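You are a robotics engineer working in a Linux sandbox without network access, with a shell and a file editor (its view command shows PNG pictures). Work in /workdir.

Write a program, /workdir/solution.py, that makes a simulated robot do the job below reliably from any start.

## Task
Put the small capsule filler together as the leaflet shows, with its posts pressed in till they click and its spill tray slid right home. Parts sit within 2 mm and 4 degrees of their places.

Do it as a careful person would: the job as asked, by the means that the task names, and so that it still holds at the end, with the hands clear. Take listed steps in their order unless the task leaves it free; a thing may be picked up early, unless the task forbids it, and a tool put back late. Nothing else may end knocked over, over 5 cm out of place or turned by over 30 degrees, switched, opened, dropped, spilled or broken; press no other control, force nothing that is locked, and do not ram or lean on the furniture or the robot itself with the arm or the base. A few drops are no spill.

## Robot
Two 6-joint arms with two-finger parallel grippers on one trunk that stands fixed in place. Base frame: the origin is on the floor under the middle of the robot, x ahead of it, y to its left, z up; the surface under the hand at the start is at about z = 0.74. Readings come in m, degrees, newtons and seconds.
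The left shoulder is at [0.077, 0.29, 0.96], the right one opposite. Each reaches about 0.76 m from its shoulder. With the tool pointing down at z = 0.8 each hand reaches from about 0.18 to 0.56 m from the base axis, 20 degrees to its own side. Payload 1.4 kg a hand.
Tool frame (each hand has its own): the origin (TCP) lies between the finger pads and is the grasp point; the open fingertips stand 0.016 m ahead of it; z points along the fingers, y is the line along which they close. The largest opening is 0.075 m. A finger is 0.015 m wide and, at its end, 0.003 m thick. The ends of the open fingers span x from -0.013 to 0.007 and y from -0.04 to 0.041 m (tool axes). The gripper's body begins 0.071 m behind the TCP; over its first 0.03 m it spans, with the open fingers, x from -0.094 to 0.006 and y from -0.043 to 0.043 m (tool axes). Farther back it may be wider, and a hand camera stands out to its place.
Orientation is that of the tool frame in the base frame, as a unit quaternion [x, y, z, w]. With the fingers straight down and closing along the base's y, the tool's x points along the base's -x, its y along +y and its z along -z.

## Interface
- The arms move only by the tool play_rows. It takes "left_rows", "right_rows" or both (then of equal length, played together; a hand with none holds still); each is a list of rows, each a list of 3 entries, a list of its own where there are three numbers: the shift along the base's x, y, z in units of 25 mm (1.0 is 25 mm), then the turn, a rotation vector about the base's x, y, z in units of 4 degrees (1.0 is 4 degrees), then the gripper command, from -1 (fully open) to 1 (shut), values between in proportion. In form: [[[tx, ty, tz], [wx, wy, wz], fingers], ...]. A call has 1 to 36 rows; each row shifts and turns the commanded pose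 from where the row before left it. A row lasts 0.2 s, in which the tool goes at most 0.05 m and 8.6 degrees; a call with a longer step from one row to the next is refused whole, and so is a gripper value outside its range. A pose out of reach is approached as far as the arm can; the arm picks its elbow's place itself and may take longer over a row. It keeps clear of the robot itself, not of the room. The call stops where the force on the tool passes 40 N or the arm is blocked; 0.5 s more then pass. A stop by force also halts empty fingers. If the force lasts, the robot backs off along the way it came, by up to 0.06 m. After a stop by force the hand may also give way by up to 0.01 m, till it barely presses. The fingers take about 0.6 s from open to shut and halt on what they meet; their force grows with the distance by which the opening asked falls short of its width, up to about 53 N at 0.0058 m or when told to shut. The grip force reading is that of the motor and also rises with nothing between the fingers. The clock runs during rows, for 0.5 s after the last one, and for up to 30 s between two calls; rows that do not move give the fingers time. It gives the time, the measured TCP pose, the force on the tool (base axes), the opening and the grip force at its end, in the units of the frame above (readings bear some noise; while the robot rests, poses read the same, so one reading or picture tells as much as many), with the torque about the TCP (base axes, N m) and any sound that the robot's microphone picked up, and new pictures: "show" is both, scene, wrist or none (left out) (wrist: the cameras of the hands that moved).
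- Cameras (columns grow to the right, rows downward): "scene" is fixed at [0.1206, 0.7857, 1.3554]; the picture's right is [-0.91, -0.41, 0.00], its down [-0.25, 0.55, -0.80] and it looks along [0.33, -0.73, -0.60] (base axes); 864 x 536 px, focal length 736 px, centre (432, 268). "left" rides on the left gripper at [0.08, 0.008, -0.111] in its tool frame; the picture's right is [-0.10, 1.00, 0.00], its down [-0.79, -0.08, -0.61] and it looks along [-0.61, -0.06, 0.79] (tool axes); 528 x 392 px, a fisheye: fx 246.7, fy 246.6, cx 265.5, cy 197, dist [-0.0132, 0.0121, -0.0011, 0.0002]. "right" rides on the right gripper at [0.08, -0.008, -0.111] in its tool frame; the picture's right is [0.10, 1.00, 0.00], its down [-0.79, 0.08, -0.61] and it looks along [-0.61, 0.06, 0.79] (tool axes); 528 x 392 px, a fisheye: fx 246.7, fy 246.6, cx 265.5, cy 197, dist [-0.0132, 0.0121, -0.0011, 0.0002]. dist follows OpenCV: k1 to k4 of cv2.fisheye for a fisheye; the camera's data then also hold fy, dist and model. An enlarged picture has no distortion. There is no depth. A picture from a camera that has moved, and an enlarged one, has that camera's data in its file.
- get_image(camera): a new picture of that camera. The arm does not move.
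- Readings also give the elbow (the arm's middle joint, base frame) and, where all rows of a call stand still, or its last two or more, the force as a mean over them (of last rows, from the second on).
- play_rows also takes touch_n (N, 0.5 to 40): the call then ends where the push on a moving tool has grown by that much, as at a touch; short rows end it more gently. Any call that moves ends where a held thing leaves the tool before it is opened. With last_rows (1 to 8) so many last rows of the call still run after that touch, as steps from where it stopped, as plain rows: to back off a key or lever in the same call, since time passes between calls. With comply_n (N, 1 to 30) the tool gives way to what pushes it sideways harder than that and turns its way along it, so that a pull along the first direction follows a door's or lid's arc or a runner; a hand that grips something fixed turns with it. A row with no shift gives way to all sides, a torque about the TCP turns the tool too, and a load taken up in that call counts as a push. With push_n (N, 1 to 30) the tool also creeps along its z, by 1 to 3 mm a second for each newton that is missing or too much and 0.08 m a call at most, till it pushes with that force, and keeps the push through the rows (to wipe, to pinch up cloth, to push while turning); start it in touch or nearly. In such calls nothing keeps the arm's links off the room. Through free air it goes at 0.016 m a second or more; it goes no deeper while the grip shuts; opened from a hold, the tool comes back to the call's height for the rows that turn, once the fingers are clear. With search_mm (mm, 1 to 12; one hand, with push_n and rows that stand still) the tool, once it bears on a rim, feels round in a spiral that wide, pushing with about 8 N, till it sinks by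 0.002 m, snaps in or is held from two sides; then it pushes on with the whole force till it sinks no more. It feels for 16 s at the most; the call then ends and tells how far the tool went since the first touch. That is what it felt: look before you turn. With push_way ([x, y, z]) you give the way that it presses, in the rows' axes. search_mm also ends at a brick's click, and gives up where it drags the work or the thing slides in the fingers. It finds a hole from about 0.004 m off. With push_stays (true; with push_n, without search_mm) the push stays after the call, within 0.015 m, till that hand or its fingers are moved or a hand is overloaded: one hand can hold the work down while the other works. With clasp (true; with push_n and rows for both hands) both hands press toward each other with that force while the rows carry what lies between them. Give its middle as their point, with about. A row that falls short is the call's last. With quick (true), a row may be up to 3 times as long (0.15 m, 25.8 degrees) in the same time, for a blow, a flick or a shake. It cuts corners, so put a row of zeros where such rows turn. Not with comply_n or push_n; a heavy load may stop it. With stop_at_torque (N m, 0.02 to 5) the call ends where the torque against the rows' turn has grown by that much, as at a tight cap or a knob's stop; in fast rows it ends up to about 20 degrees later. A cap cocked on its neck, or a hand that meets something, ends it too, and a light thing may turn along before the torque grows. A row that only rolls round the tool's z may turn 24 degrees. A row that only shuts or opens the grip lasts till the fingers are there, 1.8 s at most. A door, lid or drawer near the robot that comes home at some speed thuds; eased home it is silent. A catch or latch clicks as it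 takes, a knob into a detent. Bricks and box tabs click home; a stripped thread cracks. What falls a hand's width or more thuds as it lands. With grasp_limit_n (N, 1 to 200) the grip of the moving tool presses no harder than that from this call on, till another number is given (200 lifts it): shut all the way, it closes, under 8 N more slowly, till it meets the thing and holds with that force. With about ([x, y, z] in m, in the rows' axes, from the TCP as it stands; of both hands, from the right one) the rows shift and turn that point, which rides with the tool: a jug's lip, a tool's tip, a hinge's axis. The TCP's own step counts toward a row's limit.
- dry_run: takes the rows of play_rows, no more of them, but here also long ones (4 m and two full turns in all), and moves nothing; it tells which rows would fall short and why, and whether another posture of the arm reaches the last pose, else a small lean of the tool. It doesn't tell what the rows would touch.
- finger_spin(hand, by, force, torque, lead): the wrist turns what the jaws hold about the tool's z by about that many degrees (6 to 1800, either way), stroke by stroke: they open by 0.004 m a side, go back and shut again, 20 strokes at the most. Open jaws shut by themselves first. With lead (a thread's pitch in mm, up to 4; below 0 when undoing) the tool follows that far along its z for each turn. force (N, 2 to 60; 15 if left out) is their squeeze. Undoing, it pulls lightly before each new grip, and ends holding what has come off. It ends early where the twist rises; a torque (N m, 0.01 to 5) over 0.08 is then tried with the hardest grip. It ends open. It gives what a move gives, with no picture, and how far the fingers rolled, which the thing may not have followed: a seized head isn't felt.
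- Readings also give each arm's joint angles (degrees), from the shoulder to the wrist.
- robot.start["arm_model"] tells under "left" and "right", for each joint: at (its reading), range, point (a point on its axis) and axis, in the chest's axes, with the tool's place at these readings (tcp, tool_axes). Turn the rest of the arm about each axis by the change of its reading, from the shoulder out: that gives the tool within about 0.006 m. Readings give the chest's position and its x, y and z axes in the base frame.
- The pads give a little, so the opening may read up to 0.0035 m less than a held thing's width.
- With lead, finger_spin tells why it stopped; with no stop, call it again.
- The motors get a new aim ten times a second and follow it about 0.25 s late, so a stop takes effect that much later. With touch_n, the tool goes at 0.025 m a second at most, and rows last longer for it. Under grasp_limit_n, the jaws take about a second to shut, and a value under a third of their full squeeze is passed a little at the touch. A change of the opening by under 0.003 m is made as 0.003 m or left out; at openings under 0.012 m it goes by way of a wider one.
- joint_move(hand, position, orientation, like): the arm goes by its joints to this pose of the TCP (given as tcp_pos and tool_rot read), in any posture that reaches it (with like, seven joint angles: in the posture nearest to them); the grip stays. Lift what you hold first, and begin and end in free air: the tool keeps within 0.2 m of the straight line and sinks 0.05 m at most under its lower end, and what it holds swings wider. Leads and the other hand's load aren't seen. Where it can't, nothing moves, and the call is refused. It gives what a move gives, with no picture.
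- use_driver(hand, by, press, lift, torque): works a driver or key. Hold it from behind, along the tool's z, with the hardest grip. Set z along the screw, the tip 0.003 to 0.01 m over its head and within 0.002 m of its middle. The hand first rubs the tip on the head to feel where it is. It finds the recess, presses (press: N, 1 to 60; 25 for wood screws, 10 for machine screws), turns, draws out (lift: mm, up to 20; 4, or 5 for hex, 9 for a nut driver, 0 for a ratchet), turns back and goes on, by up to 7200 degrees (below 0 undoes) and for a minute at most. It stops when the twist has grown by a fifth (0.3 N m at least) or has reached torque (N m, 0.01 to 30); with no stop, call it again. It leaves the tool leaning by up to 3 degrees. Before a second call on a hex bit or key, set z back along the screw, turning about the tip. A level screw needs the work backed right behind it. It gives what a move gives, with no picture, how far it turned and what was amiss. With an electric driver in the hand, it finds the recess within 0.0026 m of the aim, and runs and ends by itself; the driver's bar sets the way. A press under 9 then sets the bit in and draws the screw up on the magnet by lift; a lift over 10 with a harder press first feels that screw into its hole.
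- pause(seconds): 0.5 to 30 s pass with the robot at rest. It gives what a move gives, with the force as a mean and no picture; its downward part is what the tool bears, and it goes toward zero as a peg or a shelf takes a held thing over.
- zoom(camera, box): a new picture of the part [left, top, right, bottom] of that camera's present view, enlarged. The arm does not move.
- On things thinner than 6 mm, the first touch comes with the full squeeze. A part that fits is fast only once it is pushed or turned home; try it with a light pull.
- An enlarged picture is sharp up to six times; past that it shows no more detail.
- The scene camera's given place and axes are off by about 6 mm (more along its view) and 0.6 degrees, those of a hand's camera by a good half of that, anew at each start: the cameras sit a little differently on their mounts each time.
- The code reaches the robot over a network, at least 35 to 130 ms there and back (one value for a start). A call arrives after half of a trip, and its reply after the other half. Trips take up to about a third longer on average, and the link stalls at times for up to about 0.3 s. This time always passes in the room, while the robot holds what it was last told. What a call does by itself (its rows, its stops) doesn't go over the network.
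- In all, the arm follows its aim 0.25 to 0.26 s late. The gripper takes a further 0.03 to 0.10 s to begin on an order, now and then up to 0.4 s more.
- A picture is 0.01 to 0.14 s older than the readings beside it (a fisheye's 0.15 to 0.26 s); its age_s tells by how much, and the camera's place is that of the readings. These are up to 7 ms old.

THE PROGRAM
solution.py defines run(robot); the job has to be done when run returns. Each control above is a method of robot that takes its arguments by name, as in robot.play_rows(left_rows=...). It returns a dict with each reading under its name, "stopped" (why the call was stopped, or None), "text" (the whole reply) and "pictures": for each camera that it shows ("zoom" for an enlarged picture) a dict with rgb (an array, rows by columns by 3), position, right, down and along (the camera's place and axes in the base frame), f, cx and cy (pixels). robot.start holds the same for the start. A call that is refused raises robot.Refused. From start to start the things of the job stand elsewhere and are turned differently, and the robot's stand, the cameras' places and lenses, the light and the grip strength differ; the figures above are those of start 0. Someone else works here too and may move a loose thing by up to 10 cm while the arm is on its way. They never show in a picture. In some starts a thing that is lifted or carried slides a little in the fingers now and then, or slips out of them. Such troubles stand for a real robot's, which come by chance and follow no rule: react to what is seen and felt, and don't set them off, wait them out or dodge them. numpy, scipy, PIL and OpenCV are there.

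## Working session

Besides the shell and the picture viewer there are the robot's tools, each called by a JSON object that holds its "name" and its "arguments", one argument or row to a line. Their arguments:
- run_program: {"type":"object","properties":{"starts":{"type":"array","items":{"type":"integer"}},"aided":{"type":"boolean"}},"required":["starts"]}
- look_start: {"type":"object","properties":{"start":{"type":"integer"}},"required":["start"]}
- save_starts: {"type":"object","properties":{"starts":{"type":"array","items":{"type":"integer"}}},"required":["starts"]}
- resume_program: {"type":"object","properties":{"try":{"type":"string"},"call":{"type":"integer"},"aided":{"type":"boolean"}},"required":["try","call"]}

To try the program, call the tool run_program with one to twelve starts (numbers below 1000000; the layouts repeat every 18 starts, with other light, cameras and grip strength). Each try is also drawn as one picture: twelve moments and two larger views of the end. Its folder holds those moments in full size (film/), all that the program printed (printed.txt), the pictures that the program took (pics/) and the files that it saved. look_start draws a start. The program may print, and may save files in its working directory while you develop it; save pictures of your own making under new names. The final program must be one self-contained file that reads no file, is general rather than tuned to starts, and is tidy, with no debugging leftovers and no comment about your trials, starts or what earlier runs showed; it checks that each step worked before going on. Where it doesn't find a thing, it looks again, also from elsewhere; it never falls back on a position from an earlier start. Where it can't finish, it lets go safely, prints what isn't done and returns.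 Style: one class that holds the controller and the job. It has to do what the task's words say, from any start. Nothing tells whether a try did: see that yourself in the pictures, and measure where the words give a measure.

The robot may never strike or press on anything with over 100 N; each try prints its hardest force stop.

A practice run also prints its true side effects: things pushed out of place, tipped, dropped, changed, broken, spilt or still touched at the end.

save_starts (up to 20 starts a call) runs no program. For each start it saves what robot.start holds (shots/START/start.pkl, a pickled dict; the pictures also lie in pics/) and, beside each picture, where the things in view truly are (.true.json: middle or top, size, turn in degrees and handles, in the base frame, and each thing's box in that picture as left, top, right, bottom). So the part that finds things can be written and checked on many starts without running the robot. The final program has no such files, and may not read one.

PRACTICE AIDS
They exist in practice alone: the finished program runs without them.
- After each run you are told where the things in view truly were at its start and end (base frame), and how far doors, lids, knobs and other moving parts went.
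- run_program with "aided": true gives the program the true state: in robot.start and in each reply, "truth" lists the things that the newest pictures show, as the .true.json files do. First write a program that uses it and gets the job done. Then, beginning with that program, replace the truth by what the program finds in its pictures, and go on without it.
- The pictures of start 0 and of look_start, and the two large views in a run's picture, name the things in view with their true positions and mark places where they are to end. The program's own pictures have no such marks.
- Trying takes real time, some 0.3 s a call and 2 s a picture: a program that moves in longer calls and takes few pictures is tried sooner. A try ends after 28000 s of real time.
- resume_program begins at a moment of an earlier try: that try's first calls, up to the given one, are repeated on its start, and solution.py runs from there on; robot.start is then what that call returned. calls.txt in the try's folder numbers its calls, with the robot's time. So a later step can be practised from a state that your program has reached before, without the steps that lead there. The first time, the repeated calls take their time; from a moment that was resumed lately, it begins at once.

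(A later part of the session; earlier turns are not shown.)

```bash
cd /workdir; cat dev/job.py
```

```text
from arms import *

TABLE = 0.74
TRAY_FLOOR = TABLE + 4 * MM
Trouble = RuntimeError
SMALL = {"post": ("racked post", "lying post"), "spacer": ("spacer", "lying spacer")}
BULKY = ("spill tray", "blue plate", "yellow plate", "red plate", "tamper")
AWKWARD = 9
ROLLS = (0, 55, -55)


class Job:
    def __init__(self, robot):
        self.robot = robot
        self.left, self.right = self.arms = [make_arm(robot.start, side) for side in ("left", "right")]
        self.kinds = all_kinds()
        self.things, self.sightings, self.checked = [], [], []
        self.base, self.base_lost, self.last_seen = None, False, {}
        self.noted, self.misses, self.clicked = 0, 0, False
        self.steps = self.leaflet()
        self.read(robot.start)

    # ---- moving

    def read(self, reply):
        self.reply = reply
        self.clicked |= any(sound in str(reply.get("heard")) for sound in ("snap", "click"))
        for arm in self.arms:
            arm.joints = read_joints(arm, reply)
            arm.gap = reply[arm.side + "_finger_gap"] / MM
            arm.aim = arm.joints if arm.aim is None else arm.aim

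    def tool(self, arm):
        return forward(arm, arm.joints + arm.offsets)[0]

    def play(self, arm, aims, hold=1):
        """Send joint aims as rows."""
        fingers, rows = float(np.clip(1 - 2 * arm.opening / WIDEST, -1, 1)), []
        for joints in aims:
            step = difference(forward(arm, joints)[0], forward(arm, arm.aim)[0])
            count = int(max(np.linalg.norm(step[:3]) / 0.048, np.linalg.norm(step[3:]) / (8.3 * DEG))) + 1
            rows += [[(step[:3] / count / 0.025).tolist(), (step[3:] / count / (4 * DEG)).tolist(), fingers]] * count
            arm.aim = joints
        rows += [[[0, 0, 0], [0, 0, 0], fingers]] * hold
        for first in range(0, len(rows), 36):
            self.read(self.robot.play_rows(**{arm.side + "_rows": rows[first:first + 36]}))
            reasons = [self.reply["stopped"]] + [text for key, text in self.reply.items() if "out of reach" in key]
            if any(reasons):
                arm.barred += [forward(arm, arm.aim + arm.offsets)[0]] * any(reasons[1:])
                arm.aim, arm.adrift = arm.joints, True
                raise Trouble(f"the {arm.side} arm stopped: {next(filter(None, reasons))}")
        if self.has_dropped(arm):
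            raise Trouble(f"the {arm.held.kind.name} slipped out of the fingers")

    def has_dropped(self, arm):
        return arm.held is not None and arm.gap < arm.held.gap - 3

    def route(self, arm, targets, pace):
        """Joint readings, one for each row, along straight lines through the targets."""
        joints, route = arm.joints + arm.offsets, []
        for target in (eased(arm, target) for target in targets):
            if target is None:
                raise Trouble(f"a place is out of the {arm.side} arm's reach")
            start, end = forward(arm, joints)[0], solve(arm, target)[0]
            length = np.linalg.norm(target[:3, 3] - start[:3, 3])
            count = int(1.4 * max(length / (pace * MM), np.abs(end - joints).max() / (min(8, 0.4 * pace) * DEG))) + 1
            for share in (1 - np.cos(np.arange(1, count + 1) / count * np.pi)) / 2:
                between = joints + share * (end - joints)
                frame = pose(start[:3, 3] + share * (target[:3, 3] - start[:3, 3]), forward(arm, between)[0][:3, :3])
                exact, miss = solve(arm, frame, between)
                route.append(np.clip((exact if miss < MM else between) - arm.offsets, arm.limits[0] + 2 * DEG, arm.limits[1] - 2 * DEG))
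            joints = end
        return route

    def follow(self, arm, route, force=(0, 0, 0), hold=1):
        """Lead the joints along a route, ahead by what their friction and the wanted force (one, or one a row) take."""
        forces = np.broadcast_to(force, (len(route), 3)) + (UP * arm.held.kind.weight if arm.held else 0)
        last, sense, aims = arm.joints.copy(), np.zeros(6), []
        for joints, push in zip(route, forces):
            moving = np.abs(joints - last) > 0.1 * DEG
            sense[moving], last[moving] = np.sign(joints - last)[moving], joints[moving]
            aims.append(joints + arm.bias + sense * arm.friction + forward(arm, joints + arm.offsets)[1][:3].T @ push / STIFFNESS)
        self.play(arm, aims, hold)
        return sense

    def move(self, arm, *targets, pace=30):
        """A move through free air, from which the arm learns its friction and sag, or after a stop what it is told."""
        arm.parked = False
        start, route = arm.joints, self.route(arm, targets, pace)
        sense = self.follow(arm, route, hold=2)
        if arm.adrift:
            arm.aim, arm.adrift = arm.aim + arm.joints - route[-1], False
        elif not (arm.held and arm.held.kind.weight > 2):
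            lag = np.clip(route[-1] - arm.joints, -DEG, DEG) * (np.abs(route[-1] - start) > DEG)
            arm.bias = np.clip(arm.bias + 0.35 * lag, -1.5 * DEG, 1.5 * DEG)
            arm.friction = np.clip(arm.friction + 0.1 * lag * sense, 0.3 * FRICTION, 3 * FRICTION)

    def slide(self, arm, *targets, pace=4, force=(0, 0, 0)):
        """A slow move that may touch things."""
        self.follow(arm, self.route(arm, targets, pace), force)

    def trim(self, arm, point, goal, within=0.45):
        """Turn the wrist till a dip would take a point of the tool to a goal.

        A joint at rest moves only in jerks, so each try shakes it loose and lets it settle at a corrected aim."""
        tries, bias = np.zeros(6), arm.bias.copy()
        for attempt in range(9):
            place, levers = swing(arm, point)
            levers = levers * (SHOULDER | WRIST)
            wanted = np.linalg.solve(levers.T @ levers + np.diag(np.where(SHOULDER, 0, 0.04 ** 2)), levers.T @ (goal - place))
            wrong = WRIST & (np.abs(wanted) * np.linalg.norm(levers, axis=0) > within * (1 + attempt / 10) * MM)
            self.trace("trim", attempt, (wanted * np.linalg.norm(levers, axis=0) / MM)[3:5])
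            if not wrong.any():
                arm.bias = bias.clip(-1.5 * DEG, 1.5 * DEG)
                return
            aim = np.where(wrong, arm.joints + bias + wanted.clip(-2 * DEG, 2 * DEG), arm.aim)
            self.play(arm, [aim + wrong * shake for shake in SHAKE])
            tries += wrong
            bias = np.clip(bias + wrong * (aim - arm.joints - bias).clip(-DEG, DEG) / tries.clip(1, 3), -2 * DEG, 2 * DEG)

    def dip(self, arm, point, depth):
        """Lower a point of the tool by a depth (mm) with the shoulder alone, whose jerks keep to one line."""
        angle = -depth * MM / swing(arm, point)[1][2, SHOULDER]
        start = np.where(SHOULDER, arm.joints + arm.bias + np.sign(angle) * arm.friction, arm.aim)
        self.play(arm, [start + SHOULDER * angle * share for share in np.linspace(0, 1, 6)[1:]])

    def open(self, arm, opening):
        arm.opening = opening
        self.play(arm, [], hold=4)

    def other(self, arm):
        return self.left if arm is self.right else self.right

    def park(self, *arms):
        for arm in arms:
            if not arm.parked:
                tool = self.tool(arm)
                place = (arm.points[0] + arm.shift)[:2] + (0.22, 0.06 * np.sign(arm.points[0, 1]))
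                self.move(arm, raised(tool, max(0, 0.87 - tool[2, 3]) / MM), pose((*place, 0.97), pointing(bearing(arm, place) / DEG)))
                arm.parked = True

    def distances(self, part, frame, ignore=()):
        """How far (mm) a shape at a frame is from each of the things near it."""
        middle, radius = size_of(part)
        return [distance(part, frame, thing.shape, thing.frame) for thing in self.things if all(thing is not other for other in ignore)
                and apart(carry(frame, middle), thing.frame[:3, 3]) < radius + thing.radius + 25]

    def cost(self, arm, tool, hand, ignore=()):
        """How awkward a pose is, for the arm's reach and for what stands round the hand."""
        effort = strain(arm, tool)
        if effort == np.inf:
            return effort
        over_floor = (carry(tool, hand.points[hand.points[:, 2] < -10 * MM])[:, 2].min() - TRAY_FLOOR) / MM
        effort += min(3, strain(arm, raised(tool, 45))) / 3
        return effort + 3 * np.exp(-np.array([over_floor] + self.distances(hand, tool, ignore)) / 3).sum()

    def travel(self, arm, target, low=30):
        """Go to a pose by the lowest way that is clear, with the other arm out of the way."""
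        self.park(self.other(arm))
        start, hand = self.tool(arm), hand_shape(max(arm.gap, arm.opening))
        bodies = [(hand, np.eye(4))] + ([(arm.held.shape, arm.held.grip)] if arm.held else [])

        def room(tool):
            return min(min([(carry(tool @ grip, part.points)[:, 2].min() - TABLE) / MM + 18 - low] + self.distances(part, tool @ grip))
                       for part, grip in bodies)

        wanted, ways = min(18, room(start), room(target)) - 1.5, []
        for lift in (None, 0, 15, 30, 50, 70, 90):
            height = max(start[2, 3], target[2, 3]) / MM + (lift or 0)
            way = [] if lift is None else [raised(end, height - end[2, 3] / MM) for end in (start, target) if height > end[2, 3] / MM + 1]
            if all(eased(arm, frame) is not None for frame in way):
                ways.append((min(room(forward(arm, joints + arm.offsets)[0]) for joints in self.route(arm, way + [target], 22)), way))
                if ways[-1][0] >= wanted:
                    break
        self.move(arm, *max(ways, key=lambda way: way[0])[1], target, pace=20 if arm.held else 30)

    # ---- looking

    def look(self, arm, points, screened=True):
        """An enlarged view of some points, without what lies behind the fingers or, if screened, behind the assembly."""
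        tool = self.tool(arm)
        box = zoom_box(arm.lens, carry(inverse(tool @ arm.mount), points))
        bare = make_view(self.robot.zoom(camera=arm.side, box=box)["pictures"]["zoom"], tool @ arm.mount)
        view = covered(bare, finger_shape(arm.gap), tool)
        view.bare, view.screens = bare, self.known("base") * screened
        self.trace("zoom", view, points)
        return view

    def view_pose(self, arm, centre, height, roll=0, lean=0):
        """A pose, at most this high (mm) and as near to the wish as the arm allows, whose camera shows a place."""
        options, hand = [], hand_shape(arm.opening)
        for slant in (0, 10, 20, 30, 40):
            for scale in (1, 0.8, 0.6, 1.6):
                for less_roll in (1, 0.5):
                    tool = pose((0, 0, 0), pointing(bearing(arm, centre) / DEG + roll * less_roll, slant))
                    sight = tool[:3, :3] @ (-np.sin(14 * DEG), 0, np.cos(14 * DEG))
                    camera = tool[:3, :3] @ arm.mount[:3, 3]
                    lift = max(height * scale, min(height, 100)) * MM
                    tool[:3, 3] = centre + sight * (lift + camera[2]) / sight[2] - camera
                    outward = (tool[:3, 3] - arm.points[0] - arm.shift)[:2]
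                    tool[:2, 3] += unit(outward) * max(0, 0.21 - np.linalg.norm(outward))
                    options.append((abs(slant - lean) / 10 + 6 * abs(1 - scale) + 3 * (1 - less_roll), tool))
        for _, tool in sorted(options, key=lambda option: option[0]):
            if strain(arm, tool) < 2.5 and min(self.distances(hand, tool) + [99]) > 14:
                return tool
        raise Trouble(f"the {arm.side} camera can't be brought over a place")

    def point_camera(self, arm, centre, *outlook):
        """Bring the hand's camera over a place, or as near to that as the arm will go."""
        try:
            self.travel(arm, self.view_pose(arm, centre, *outlook))
        except Trouble as trouble:
            self.recover(trouble)

    def fits(self, arm, view, sort, frame, reach, yaws, cell, tries=4, share=1.0):
        """The fits of a sort of thing in a view that reach a share of the score that proves it, best first."""
        known = sum(sighting.arm is arm for sighting in self.sightings)
        prior = spread(8, 2.5, sort.slack, 5) if known > 5 else spread(10, 6, 2.5, 4) if known > 2 else spread(12, 10, 5, 5)
        enough = sort.good + 0.12 if self.last_seen and sort.name not in ("base", "racked post", "post") else 0
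        needed = sort.good * share * max(0.75, 1 - 0.06 * self.misses)
        if sort.name == "lying post":
            found = streaks(view, carry(frame, size_of(sort.shape)[0]), reach, tries)
            fits = [self.fit_streak(view, sort, score, place, yaw) for score, place, yaw in found if score > needed]
        else:
            fits = search(view, sort.shape, frame, reach, yaws if sort.period else [0], prior, cell, tries, enough)
        self.trace("fits", sort.name, view, sort.shape, fits)
        return [fit for fit in fits if fit.score > needed and (sort.part != "spacer" or weakest_side(view, sort.shape, fit.frame) > 0.7 * needed)]

    def fit_streak(self, view, sort, score, place, yaw):
        """A lying post mirrors what is round it. So its streak of light finds it, its edges tell which end is which,
        and what lies under it gives its height and slope."""
        pixel, fits = project(view, place), []
        along, slopes = (np.arange(1, POST_LENGTH, 2) - POST_LENGTH / 2) * MM, np.arange(-24, 25) * DEG
        radii = np.where(np.abs(np.arange(1, POST_LENGTH, 2) - PIN - COLLAR / 2) < 2, 6, 4) * MM
        for axes in (turn(UP * yaw), turn(UP * (yaw + np.pi))):
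            for _ in range(2):
                heights = (self.ground(place - np.outer(along, axes[:, 0])) + radii - np.outer(np.sin(slopes), along)).max(1)
                place = on_plane(view, pixel, heights.min())
            middle = pose(place, axes @ turn((0, slopes[heights.argmin()] - np.pi / 2, 0)))
            starts = [middle @ pose(UP * (shift - POST_LENGTH / 2) * MM) for shift in (-8, -4, 0, 4, 8)]
            fits += [refine([(view, sort.shape)], start, spread(3, 1, 1.5, 2)) for start in starts]
        return Record(**{**vars(best_fit(fits)), "score": score})

    def ground(self, places):
        """The height of the low things, or else of the table, under each of some places."""
        points = (places[:, None] * (1, 1, 0) + np.outer(TABLE + np.arange(0.5, 30) * MM, UP)).reshape(-1, 3)
        under = [hidden(points, points[0] + 99 * UP, thing.shape, thing.frame) for thing in self.things if not thing.kind.lies]
        return TABLE + np.any(under, 0).reshape(len(places), -1).sum(1) % 30 * MM

    def sweep(self, arm, name, centre, reach, height):
        """Look from high up for a big thing within reach (mm) of a place, and note it."""
        sort = self.kinds[name]
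        size = size_of(sort.shape)[1]
        self.point_camera(arm, centre, height, ROLLS[self.misses % 3])
        view = self.look(arm, circle(centre, min(reach + size, 280)), False)
        for fit in self.fits(arm, view, sort, pose(centre), reach, range(0, sort.period, 3), max(2.5, size / 50), 5)[:1]:
< truncated lines 257-798 >
...lace in self.haunts(stood[:3, 3])[:7]:
            self.point_camera(arm, place, 170, ROLLS[self.misses % 3])
            self.base.frame = flat_pose(*place[:2], TABLE, heading(stood))
            if self.watch_base(arm, 110):
                return
            self.base.frame = stood
        self.misses += 1
        raise Trouble("the base was not found")

    def watch(self, arm, reach=0):
        """See both the held part and the base, searching farther for the base if it has moved."""
        view = self.watch_held(arm)
        if not any(self.watch_base(arm, each, views=[view]) for each in (reach, 30, 110)):
            raise Trouble("the base is not where it stood")

    def offset(self, arm, seat):
        """Where the held part is (mm, degrees) from a seat, along the base's axes."""
        return difference(inverse(self.base.frame) @ self.tool(arm) @ arm.held.grip, seat) / UNITS

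    def over(self, arm, seat, height):
        """The tool's pose that has the held part a height (mm) over a seat."""
        return self.base.frame @ raised(seat, height) @ inverse(arm.held.grip)

    def bring(self, step):
        """Carry the held part over the best of its seats; gives that seat."""
        arm, held = step.arm, step.arm.held
        hand = hand_shape(min(held.opening, held.gap + 12))
        self.watch_held(arm)
        for _ in range(4):
            price, frame = self.best_place(arm, held, held.grip, hand, [(price, self.base.frame @ seat) for price, seat in step.seats])
            self.trace("bring", price)
            if price > 3 * AWKWARD:
                break
            seat, step.offered = inverse(self.base.frame) @ frame, True
            hover = self.over(arm, seat, step.entry - seat[2, 3] / MM + 20)
            aside = hover[:3, :3] @ (-30, 22, 0) * (MM, MM, 0) * ("plate" in step.name)
            self.travel(arm, pose(aside) @ hover)
            self.watch(arm, 16)
            if apart(self.over(arm, seat, 0)[:3, 3], hover[:3, 3]) < 12:
                return seat
        raise Trouble(f"the {step.name} can't be brought to its place")

    def offer(self, arm, seat, entry, depth):
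        """Line the held part up just over a height (mm) above its seat, and dip it to a depth below that."""
        for _ in range(3):
            self.move(arm, *(self.over(arm, seat, entry + more) for more in (12, 4.5)), pace=5)
            self.watch(arm)
            if (np.abs(self.offset(arm, seat) - (0, 0, entry + 4.5, 0, 0, 0)) < (4, 4, 2.5, 2.2, 2.2, 2.2)).all():
                break
        self.trim(arm, arm.held.grip[:3, 3], (self.base.frame @ raised(seat, entry - 0.5))[:3, 3])
        self.trace("lined up", entry, self.offset(arm, seat))
        self.dip(arm, arm.held.grip[:3, 3], self.offset(arm, seat)[2] - entry + depth)
        self.trace("dipped", entry, self.offset(arm, seat))

    def lower(self, arm, seat, height, pace=2.5):
        self.slide(arm, self.over(arm, seat, height), pace=pace)
        self.trace("lowered", height, self.offset(arm, seat))

    def wiggle(self, arm, force):
        """Push (N) while the wrist circles a little."""
        angles = np.arange(12) * np.pi / 3
        circles = np.c_[np.zeros((12, 3)), np.cos(angles), np.sin(angles), np.sin(angles / 2)] * DEG
        self.follow(arm, [*(arm.joints + circles), arm.joints], force)

    def thread(self, arm, seat, entry):
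        """Lower the held part into or onto its guides, which it meets at a height (mm) over its seat."""
        for along, across in ((0, 0), (0, 0), (1.3, 0), (-1.3, 0), (0, 1), (0, -1), (2.6, 0), (-2.6, 0)):
            axes = self.base.frame[:3, :3].T @ turn(UP * heading(self.tool(arm)))
            aim = pose(axes @ (along, across, 0) * MM) @ seat
            self.offer(arm, aim, entry, 4)
            self.lower(arm, aim, entry - 8)
            if self.offset(arm, seat)[2] > entry - 4:
                self.wiggle(arm, -3 * UP)
                self.lower(arm, aim, entry - 8)
            self.watch(arm)
            if self.offset(arm, seat)[2] < entry - 4 and np.abs(self.offset(arm, seat)[:2]).max() < 3.5:
                arm.held.guided = True
                return
            self.trace("STUCK", self.offset(arm, seat))
            self.move(arm, raised(self.tool(arm), np.clip(entry + 11 - self.offset(arm, seat)[2], 8, 25)), pace=5)
        raise Trouble(f"the {arm.held.kind.name} does not go in")

    def feed(self, arm, seat):
        """Lay the spill tray's far edge on the base, and push it into the mouth of its rails."""
        for across in (0, 0, 1.2, -1.2, 0, 2.2, -2.2):
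            aim = pose((across * MM, 0, 0)) @ seat
            self.offer(arm, aim, 0, 1.5)
            arm.held.guided = True
            for again in (True, False):
                self.slide(arm, self.over(arm, pose((0, 15 * MM, 0)) @ aim, -2), pace=2)
                if self.offset(arm, seat)[1] > 10 or not again:
                    break
                self.wiggle(arm, 2 * self.base.frame[:3, 1] - UP)
            self.watch(arm)
            _, depth, height = self.offset(arm, seat)[:3]
            self.trace("fed", self.offset(arm, seat))
            if depth > 9 and height < 3:
                return
            self.slide(arm, pose(-self.base.frame[:3, 1] * (depth + 4) * MM) @ self.tool(arm), pace=3)
            arm.held.guided = False
            self.move(arm, raised(self.tool(arm), 11), pace=5)
        raise Trouble("the spill tray missed its rails")

    def press(self, arm, seat):
        """Push a post down, harder each time, till it clicks. One that is held from the side is left to be taken again."""
        ramp = np.r_[np.linspace(0.2, 1, 9), 1, 1, 0.6, 0.3, 0.1, 0]
        for force in (24, 29, 34):
            if self.clicked or arm.held.kind.lies:
                return
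            self.follow(arm, [arm.joints] * len(ramp), np.outer(ramp, -UP * force))
            self.trace("pressed", force, self.offset(arm, seat), self.clicked)
            if self.offset(arm, seat)[2] < -4 and not self.clicked:
                arm.held.guided = False
                raise Trouble("the post gave way without a click")

    def settle(self, arm, seat):
        """Lead a part down its guides, jiggling it where it binds."""
        for depth in (1, -1, -3):
            self.lower(arm, seat, depth, 4)
            if self.offset(arm, seat)[2] < 3.5:
                return
            self.wiggle(arm, -3 * UP)

    def slide_in(self, arm, seat):
        """Push the spill tray along its rails till it meets the back stop."""
        for beyond in range(8):
            goal = min(self.offset(arm, seat)[1] + 24, 2 + beyond / 2)
            self.slide(arm, self.over(arm, pose((0, goal * MM, 0)) @ seat, -1), pace=3)
            self.watch(arm, 12)
            self.trace("slid", self.offset(arm, seat))
            if goal > 2 and self.offset(arm, seat)[1] > -0.7:
                return

    def inspect(self, step):
        """Look for a part in its guides; gives the thing, or None if it is not there. Its offset from home is noted."""
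        arm, sort = step.arm, self.kinds[step.name]
        for outlook in (None, (85, 0, 15), (85, 45, 15), (85, -45, 15)):
            home = self.base.frame @ step.home
            if outlook:
                arm.opening = WIDEST
                self.point_camera(arm, carry(home, size_of(sort.shape)[0]), *outlook)
            elif apart(self.tool(arm)[:3, 3], home[:3, 3]) > 70:
                continue
            if not any(self.watch_base(arm, reach, [(sort.shape, home)]) for reach in (12, 110)):
                continue
            home, way = self.base.frame @ step.home, self.base.frame[:3, :3] @ step.way * MM
            view = self.look(arm, np.vstack([extent(sort.shape, pose(way * out) @ home, 6) for out in (0, step.run)]))
            prior = spread(0.4, 0.4, 1.5, 1)
            prior[:3, :3] += 9 * np.outer(way, way)
            fits = [refine([(view, sort.shape)], pose(way * out) @ home, prior, 1.5) for out in np.arange(0, step.run + 2, 3)]
            fit = max(fits, key=lambda fit: fit.score * (fit.count > 35))
            self.trace("fits", "set " + step.name, view, sort.shape, [fit])
            step.offset = difference(inverse(self.base.frame) @ fit.frame, step.home) / UNITS
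            if fit.score > 0.85 * sort.good and fit.count > 35 and step.offset[:3] @ step.way > -3.5:
                self.trace("lies", step.offset)
                thing = self.note(step.name, fit.frame, fit.score)
                self.forget(thing)
                thing.guided = step.offset[:3] @ step.way < step.run - 3
                return thing
        if self.base_lost:
            raise Trouble("the base is not where it stood")
        return None

    def leaflet(self):
        """The steps in their order. A part meets its guides at the height entry and runs along them to its home (mm)."""
        def step(name, arm, place, entry, yaws, lifts=(0,), play=1.8):
            home = pose(np.array(place) * MM)
            seats = [(abs(yaw) / 200 * (len(yaws) > 2) + lift / 20, raised(home, lift) @ flat_pose(0, 0, 0, (yaw + 90 * (len(yaws) > 2)) * DEG))
                     for yaw in yaws for lift in lifts]
            return Record(name=name, arm=arm, home=home, entry=entry, seats=seats, way=UP, run=entry - place[2], play=play,
                          offered=False, dropped=False, done=False)

        spill = step("spill tray", self.left, (0, 0.25, BASE_TOP), BASE_TOP, [0], play=1.0)
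        spill.seats, spill.way, spill.run = [(0, pose((0, -58 * MM, 0)) @ spill.home)], np.array([0, -1, 0]), 48
        steps, height, any_way = [spill], BASE_TOP + COLLAR + SPACER_LENGTH, range(-150, 181, 30)
        steps += [step("post", self.left, (x, y, BASE_TOP - PIN), BASE_TOP, any_way, play=0.7) for x, y in POST_PLACES]
        steps += [step("spacer", self.left, (x, y, BASE_TOP + COLLAR), POST_TOP, any_way, (0, 22, 42)) for x, y in POST_PLACES]
        for colour, thickness in (("blue", 9), ("yellow", 9), ("red", 12)):
            steps.append(step(colour + " plate", self.right, (0, 0, height), POST_TOP, (0, 180)))
            height += thickness
        return steps + [step("tamper", self.right, (0, 0, height - TAMPER_PINS), height, (0, 180), play=2.8)]

    def lead_in(self, step, thing):
        """Get hold of a step's part in its guides, taking it where it already is or bringing it there; gives its seat."""
        arm = step.arm
        if thing:
            grip = self.approach(arm, thing, [(0, thing.frame)])
            if not (grip and self.take(arm, thing, grip)):
                raise Trouble(f"the {step.name} could not be taken again")
            if thing.guided:
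                self.watch(arm)
                return step.home @ flat_pose(0, 0, 0, heading(self.tool(arm) @ thing.grip) - heading(self.base.frame)) if not thing.kind.period else step.home
            self.move(arm, raised(self.tool(arm), 15), pace=6)
        elif not arm.held:
            self.fetch(step)
        seat = self.bring(step)
        if step.name == "spill tray":
            self.feed(arm, seat)
            return step.home
        self.thread(arm, seat, step.entry - seat[2, 3] / MM)
        return seat

    def is_home(self, step):
        return step.offset[:3] @ step.way < step.play and np.abs(step.offset[3:5]).max() < 3

    def update_base(self):
        """Give the base the shape that it has with the finished parts on it."""
        self.base.shape = self.base.kind.shape
        for step in self.steps:
            if step.done:
                self.base.shape = joined(self.base.shape, self.kinds[step.name].shape, step.home[:3, 3] / MM)

    def install(self, step):
        """Carry out one step of the leaflet and see that the part sits as it should, trying again where it doesn't."""
        arm, self.clicked, self.misses, driven = step.arm, False, 0, 0
        drive = {"spill tray": self.slide_in, "post": self.press}.get(step.name, self.settle)
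        self.update_base()
        for attempt in range(12):
            try:
                thing = None
                if self.base_lost:
                    self.find_base(arm)
                if step.offered and not arm.held:
                    thing = self.inspect(step)
                    step.offered = thing is not None
                    step.done = step.offered and self.is_home(step) and (step.name != "post" or driven > 2) or step.name == "post" and self.clicked
                if step.done:
                    return
                drive(arm, self.lead_in(step, thing))
                driven += 1
                self.release(arm, max(30, POST_TOP + 12 - (carry(self.tool(arm), PINCH)[2] - TABLE) / MM))
            except (Trouble, self.robot.Refused) as trouble:
                self.recover(trouble)
                if arm.held and attempt % 2:
                    self.persist(lambda: self.put_down(arm, self.free_places(arm.held)))
        raise Trouble(f"the {step.name} could not be fitted")

    def check_spill_tray(self):
        """While it can still be reached, see that the spill tray has stayed home."""
        step = self.steps[0]
        step.done = False
        self.update_base()
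        if self.inspect(step) and not self.is_home(step):
            self.install(step)
        step.done = True

    def persist(self, action):
        for attempt in range(3):
            try:
                return action()
            except (Trouble, self.robot.Refused) as trouble:
                self.recover(trouble)
        raise Trouble("the work could not be set up")

    def assemble(self):
        self.persist(self.survey)
        self.trace("save", "survey")
        self.persist(self.place_base)
        self.work()

    def work(self):
        for step in self.steps:
            if not step.done:
                self.trace("save", "step%d" % [each is step for each in self.steps].index(True))
                if step.name == "blue plate":
                    self.persist(self.check_spill_tray)
                self.install(step)
        self.update_base()

    def leave(self):
        """Lay down whatever is still held and take both hands clear."""
        for arm in self.arms:
            for _ in range(3):
                try:
                    if arm.held:
                        self.put_down(arm, self.free_places(arm.held))
                    self.park(arm)
                except (Trouble, self.robot.Refused) as trouble:
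                    self.recover(trouble)

    def run(self):
        try:
            self.assemble()
        except (Trouble, self.robot.Refused) as trouble:
            print("Giving up:", trouble)
        self.leave()
        missing = [step.name for step in self.steps if not step.done]
        print("Not fitted: " + ", ".join(missing) if missing else "The capsule filler is put together.")

    def trace(self, *details):
        pass

    def say(self, *words):
        self.trace("SAY", *words) if words[0] == "And:" else None
```

```bash
cd /workdir; sed -n 255,530p dev/job.py
```

```text
        view = self.look(arm, circle(centre, min(reach + size, 280)), False)
        for fit in self.fits(arm, view, sort, pose(centre), reach, range(0, sort.period, 3), max(2.5, size / 50), 5)[:1]:
            self.note(name, fit.frame, fit.score)

    def comb(self, arm, names, centre, close=False):
        """Note the small things of these sorts that lie round a place; a close look overrules those from afar."""
        height, reach, cell = (70, 30, 0.7) if close else (170, 120, 1.0)
        self.point_camera(arm, centre, height, ROLLS[self.misses % 3])
        view = self.look(arm, circle(centre, reach + 1.5 * max(size_of(self.kinds[name].shape)[1] for name in names)), False)
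        places, on_top = [centre], centre[2] > TABLE + 10 * MM
        if close:
            self.forget(*(thing for thing in self.known(*names) if apart(self.middle(thing), centre) < 12))
            self.checked.append(centre)
            places = [on_plane(view, project(view, centre), TRAY_FLOOR)] + places * int(on_top)
        for name in names:
            sort = self.kinds[name]
            screens = [(self.kinds[step.name].shape, self.base.frame @ step.home) for step in self.steps[1:] if step.done]
            screens += [(thing.shape, thing.frame) for thing in self.known(*BULKY, *["racked post"] * sort.lies)]
            screens += [(base.shape, base.frame) for base in self.known("base") if not on_top and sort.part == "spacer"]
            for screen in screens:
                view = covered(view, *screen)
            yaws = range(0, sort.period, int(120 / size_of(sort.shape)[1]) + 1)
            for place in places:
                for fit in self.fits(arm, view, sort, pose(place) @ sort.rest, reach, yaws, cell, 4 if close else 7, 1 if close else 0.86):
                    self.note(name, fit.frame, fit.score).sure = close
            self.weed(names)

    def weed(self, names):
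        """Forget sightings of small things that can't be right, and all but the best of those at one place."""
        kept, sockets = [], [socket.frame[:3, 3] for socket in self.known("socket")]
        for thing in sorted(self.known(*names), key=lambda thing: -thing.sure - thing.score + 0.08 * thing.kind.lies):
            place, racked = self.middle(thing), thing.kind.name == "racked post"
            taken = [self.middle(other) for other in kept] + self.checked * (not thing.sure) + sockets * ("spacer" in names)
            room = min(distance(thing.shape, thing.frame, card.shape, card.frame) for card in self.known("leaflet"))
            astray = racked and sockets and min(apart(place, socket) for socket in sockets) > 12
            if room < 0 or astray or any(apart(place, other) < 12 for other in taken):
                self.forget(thing)
            else:
                kept.append(thing)

    def haunts(self, centre):
        """Places at which to look for a thing: round where it was, on the assembly, and then all over the bench."""
        near = [centre + np.r_[shift, 0] * MM for shift in ((0, 0), (-70, 0), (50, 80), (50, -80), (-50, 120), (-50, -120))]
        far = [np.array((x, y, centre[2])) for x in (0.3, 0.48) for y in np.arange(-0.45, 0.46, 0.15)]
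        on_top = [raised(base.frame, height)[:3, 3] for base in self.known("base") if self.steps[0].done for height in (BASE_TOP + 3,)]
        return near[:1] + sorted(near[1:] + on_top, key=lambda place: apart(place, centre)) + sorted(far, key=lambda place: apart(place, centre))

    def seek(self, arm, name, centre, reach=130, count=1):
        """The things of a sort that are known, after a search if these are fewer than a count."""
        names = SMALL.get(name, (name,))
        for k, place in enumerate(self.haunts(centre)):
            if len(self.known(*names)) >= count:
                break
            looker, before = self.nearer(arm, place), self.noted
            self.comb(looker, names, place) if name in SMALL else self.sweep(looker, name, place, reach, 160 if k else 255)
            for thing in self.known(*names) * (name in SMALL):
                if thing.number > before and thing.kind.name != "racked post":
                    self.check(arm, thing)
        if not self.known(*names):
            self.checked, self.misses = [], self.misses + 1
            raise Trouble(f"the {name} was not found")
        return self.known(*names)

    def check(self, arm, thing):
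        """Look closely at the place of a small thing, and note what is there in its stead."""
        place = (thing.frame @ inverse(thing.kind.rest))[:3, 3]
        self.forget(thing)
        self.comb(self.nearer(arm, place), SMALL[thing.kind.part], np.r_[self.middle(thing)[:2], np.clip(place[2], TRAY_FLOOR, TABLE + 0.02)], True)

    def nearer(self, arm, place):
        """An arm, or the other one if a place is too far for the first."""
        return arm if apart(place, arm.points[0]) < max(500, apart(place, self.other(arm).points[0])) else self.other(arm)

    def note(self, name, frame, score=1.0):
        sort = self.kinds[name]
        middle, radius = size_of(sort.shape)
        self.noted += 1
        thing = Record(kind=sort, shape=sort.shape, frame=frame, score=score, number=self.noted,
                       radius=radius + np.linalg.norm(middle) / MM, guided=False, sure=False, tries=0)
        self.things.append(thing)
        return thing

    def forget(self, *things):
        self.things = [thing for thing in self.things if all(thing is not other for other in things)]

    def known(self, *names):
        return [thing for thing in self.things if thing.kind.name in names]

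    def middle(self, thing):
        return carry(thing.frame, size_of(thing.shape)[0])

    def locate(self, arm, thing, reach=14):
        """Correct a thing's place from where the hand is now; false if it is not there."""
        radius = size_of(thing.shape)[1]
        view = self.look(arm, extent(thing.shape, thing.frame, reach + 4), thing is not self.base)
        fits = self.fits(arm, view, thing.kind, thing.frame, reach, range(-9, 10, 3), min(1.5, 0.4 + radius / 60), 3,
                         0.7 if thing.kind.name == "lying post" else 1)
        if fits:
            thing.frame, thing.score = fits[0].frame, fits[0].score
        return bool(fits)

    # ---- learning where the hands truly are

    def sight(self, arm, fit, view, mark=None, height=TABLE):
        """Learn from a fit of the fingers, or of a marked thing that lies level."""
        tilt = 0.3 if height == TABLE else 0.8
        covariance = np.linalg.inv(fit.info * np.outer(UNITS, UNITS) + 1e-4 * np.eye(6))
        covariance += np.diag(np.square((0.7, 0.7, 0.7, tilt, tilt, 0.2) if mark else (0.1, 0.1, 0.1, 0.4, 0.4, 0.4)))
        seen = inverse(view.camera) @ fit.frame
        self.sightings.append(Record(arm=arm, mark=mark, joints=arm.joints, seen=seen,
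                                     frame=flat_pose(*fit.frame[:2, 3], height, heading(fit.frame)),
                                     weight=np.linalg.inv(np.linalg.cholesky(covariance))))
        errors = adjust(self.arms, self.sightings)
        self.trace("adjusted", np.array(errors).round(), arm.offsets / DEG, arm.shift / MM)
        frame = self.tool(arm) @ arm.mount @ seen
        return flat_pose(*frame[:2, 3], height, heading(frame))

    def find_fingers(self, arm):
        sights = []
        for opening in (18, WIDEST):
            self.open(arm, opening)
            view = self.look(arm, carry(self.tool(arm), block((-15, 20), (-58, 58), (-45, 25)).corners)).bare
            view.camera = arm.mount
            sights.append((view, finger_shape(arm.gap)))
        guesses = [pose(np.array([x, y, 0]) * MM) for x in range(-12, 13, 4) for y in range(-8, 9, 4)]
        fits = [refine(sights, guess, spread(5, 5, 0.4, 0.4), 2.5, np.eye(4)) for guess in guesses]
        fit = max(fits, key=lambda fit: fit.score)
        self.trace("fits", "fingers", *sights[0], [fit])
        if fit.score > 0.5:
            self.sight(arm, fit, sights[0][0])

    def calibrate(self, arm, name, centre, views):
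        """Find a thing that lies level at the height of a place and look at it from several sides: (height, roll, lean) each."""
        for view_height, roll, lean in views:
            thing = self.seek(arm, name, centre, 170)[0]
            self.point_camera(arm, self.middle(thing), view_height, roll, lean)
            view = self.look(arm, extent(thing.shape, thing.frame, 35), False)
            yaws = [flip + yaw for flip in ((0, 180) if name == "base" else (0,)) for yaw in range(-9, 10, 3)]
            fit = next(iter(self.fits(arm, view, thing.kind, thing.frame, 45, yaws, 2, 5)), None)
            if fit is None:
                self.forget(thing)
                continue
            own = [sighting.mark for sighting in self.sightings if sighting.arm is arm]
            moved = len(own) > 3 and thing.number in own and apart(fit.frame[:3, 3], thing.frame[:3, 3]) > 15
            if moved or abs(wrap(heading(fit.frame) - heading(thing.frame))) > 1:
                thing.number = self.noted = self.noted + 1
            thing.frame = self.sight(arm, fit, view, thing.number, centre[2])
        return self.seek(arm, name, centre, 170)[0]

    def complete_rack(self, tray):
        """The posts stand in a row of sockets along one end of their tray: note all four at the end where some were seen."""
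        seen = self.known("racked post")
        rows = [carry(tray.frame, np.array([(x, y, 4) for x in SOCKET_PLACES]) * MM) for y in (SOCKET_ROW, -SOCKET_ROW)]
        row = max(rows, key=lambda row: sum(apart(place, post.frame[:3, 3]) < 15 for place in row for post in seen))
        self.forget(*seen)
        for place in row:
            self.note("socket", pose(place))
            self.note("racked post", pose(place))
        self.weed(SMALL["spacer"])

    def survey_tray(self, arm, name, parts):
        """Find an arm's tray and the big parts on it, and calibrate the arm on the first of them; gives the floor's middle."""
        self.park(*self.arms)
        self.find_fingers(arm)
        tray = self.seek(arm, name, np.array([0.41, arm.points[0, 1], TABLE]), 160)[0]
        self.forget(tray)
        centre = np.r_[tray.frame[:2, 3], TRAY_FLOOR]
        self.calibrate(arm, parts[0], centre, [(160, 0, 0), (100, 70, 0), (100, -70, 0), (100, 0, 20), (100, 0, 0)])
        tray = self.seek(arm, name, np.r_[centre[:2], TABLE], 60)[0]
        tray.frame = flat_pose(*tray.frame[:2, 3], TABLE, heading(tray.frame))
        for part in parts:
            self.seek(arm, part, centre, 170)
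        return np.r_[tray.frame[:2, 3], TRAY_FLOOR]

    def survey(self):
        """Find the trays, the base and the loose parts, and calibrate both hands on them."""
        self.things = []
        plates = self.survey_tray(self.right, "plate tray", ("red plate", "yellow plate", "blue plate", "tamper"))
        posts = self.survey_tray(self.left, "post tray", ("spill tray",))
        self.last_seen = {step.name: posts if step.arm is self.left else plates for step in self.steps}
        self.note("leaflet", pose(np.r_[(plates + posts)[:2] / 2 + (0.23, 0), TABLE]))
        for x, y in ((-90, 100), (90, 100), (90, -100), (-90, -100)):
            self.comb(self.left, SMALL["spacer"] + ("racked post",), posts + np.array([x, y, 0]) * MM)
        self.complete_rack(self.known("post tray")[0])
        for arm in self.arms:
            self.base = self.calibrate(arm, "base", np.r_[(plates + posts)[:2] / 2, TABLE], [(75, 0, 0), (80, 60, 0), (80, -60, 0), (70, 0, 20)])

    # ---- taking and putting

    def stance(self, arm, sort, frame):
        """Where a thing at a frame rests; a round thing is taken to face away from the arm."""
        stance = frame @ inverse(sort.rest)
        return stance if sort.period else stance @ flat_pose(0, 0, 0, bearing(arm, stance[:3, 3]) - heading(stance))

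    def blindness(self, arm, tool, hand, thing, frame):
        """How badly the hand's camera would see the base and a thing just over a low seat at a frame."""
        base, tool = self.base, raised(tool, 8)
        place = carry(inverse(base.frame), frame[:3, 3]) / MM
        if thing is base or np.hypot(*place[:2]) > 75 or place[2] > BASE_TOP + 1:
            return 0
        eye = carry(tool, arm.mount[:3, 3])
        of_thing = hidden(carry(raised(frame, 14), thing.shape.points), eye, base.shape, base.frame, 2).mean()
        of_base = hidden(carry(base.frame, base.kind.shape.points), eye, Record(solids=hand.solids[:-1]), tool).mean()
        return 6 * of_thing + 40 * max(0, of_base - 0.45)

    def best_place(self, arm, thing, grip, hand, places, bound=np.inf):
        """The cheapest (cost, frame) of places, each a (cost, frame), for a thing held at a grip."""
        best = (bound, None)
        for price, frame in sorted(places, key=lambda place: place[0]):
            tool = frame @ inverse(grip)
            price += self.cost(arm, tool, hand, [thing]) if price < best[0] else 0
            price += self.blindness(arm, tool, hand, thing, frame) if price < best[0] else 0
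            best = (price, frame) if price < best[0] else best
        return best

    def plan(self, arm, thing, places, frame=None):
        """The (cost, grip) that best suits both the taking of a thing, where it is or at a frame, and one of its places."""
        stance = self.stance(arm, thing.kind, thing.frame if frame is None else frame)
        hands, options = {opening: hand_shape(opening) for opening in {grip.opening for grip in thing.kind.grips}}, []
        for grip in thing.kind.grips:
            tool = grip_pose(grip, stance)
            options.append((grip.cost + self.cost(arm, tool, hands[grip.opening], [thing]), grip, tool))
        best = (np.inf, None)
        for price, grip, tool in sorted(options, key=lambda option: option[0]):
            if price < best[0]:
                hold = inverse(tool) @ stance @ thing.kind.rest
                more, place = self.best_place(arm, thing, hold, hands[grip.opening], places, best[0] - price)
                best = best if place is None else (price + more, grip)
        return best

    def approach(self, arm, thing, places):
        """Hover over a thing and see that it is still there; gives the grip, or None if the thing is gone."""
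        for _ in range(4):
            price, grip = self.plan(arm, thing, places)
            if price > 3 * AWKWARD:
                self.forget(thing)
                raise Trouble(f"there is no way to take the {thing.kind.name}")
            self.trace("grip", thing.kind.name, price, grip.heading, grip.lean)
            tool = grip_pose(grip, self.stance(arm, thing.kind, thing.frame))
            hover = (carry(thing.frame, thing.shape.points)[:, 2].max() - carry(tool, PINCH)[2]) / MM + 8
            arm.opening = grip.opening
            self.travel(arm, raised(tool, hover + 17))
            if not self.locate(arm, thing):
                return None
            truer = grip_pose(grip, self.stance(arm, thing.kind, thing.frame))
            if np.abs(difference(truer, tool) / UNITS).max() < 8:
                self.move(arm, raised(truer, hover), pace=12)
                return grip if self.locate(arm, thing, 6) else None
        return None

    def take(self, arm, thing, grip):
        """Go down round a thing and shut the fingers on it; false if they came up empty."""
        stance = self.stance(arm, thing.kind, thing.frame)
        tool, frame = grip_pose(grip, stance), stance @ thing.kind.rest
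        self.move(arm, raised(tool, 3), pace=8)
        self.trim(arm, PINCH, carry(tool, PINCH), 1.5)
        for _ in range(3):
            height = difference(self.tool(arm), tool)[2] / MM
            if height > 1.2:
                self.dip(arm, PINCH, height + 0.3)
        self.trace("at grip", difference(self.tool(arm), tool) / UNITS)
        if "plate" in thing.kind.name and not thing.guided and difference(self.tool(arm), tool)[2] > 4 * MM:
            self.rise(arm)
            self.look_round(arm, thing)
            return False
        return self.shut(arm, thing, frame, grip)

    def look_round(self, arm, thing):
        """A finger has landed on something beside a thing: see where its neighbours are now."""
        for other in self.known(*BULKY):
            if other is not thing:
                self.forget(other)
                self.sweep(arm, other.kind.name, np.r_[other.frame[:2, 3], TRAY_FLOOR], 130, 200)

    def shut(self, arm, thing, frame, grip):
        self.open(arm, 0)
```

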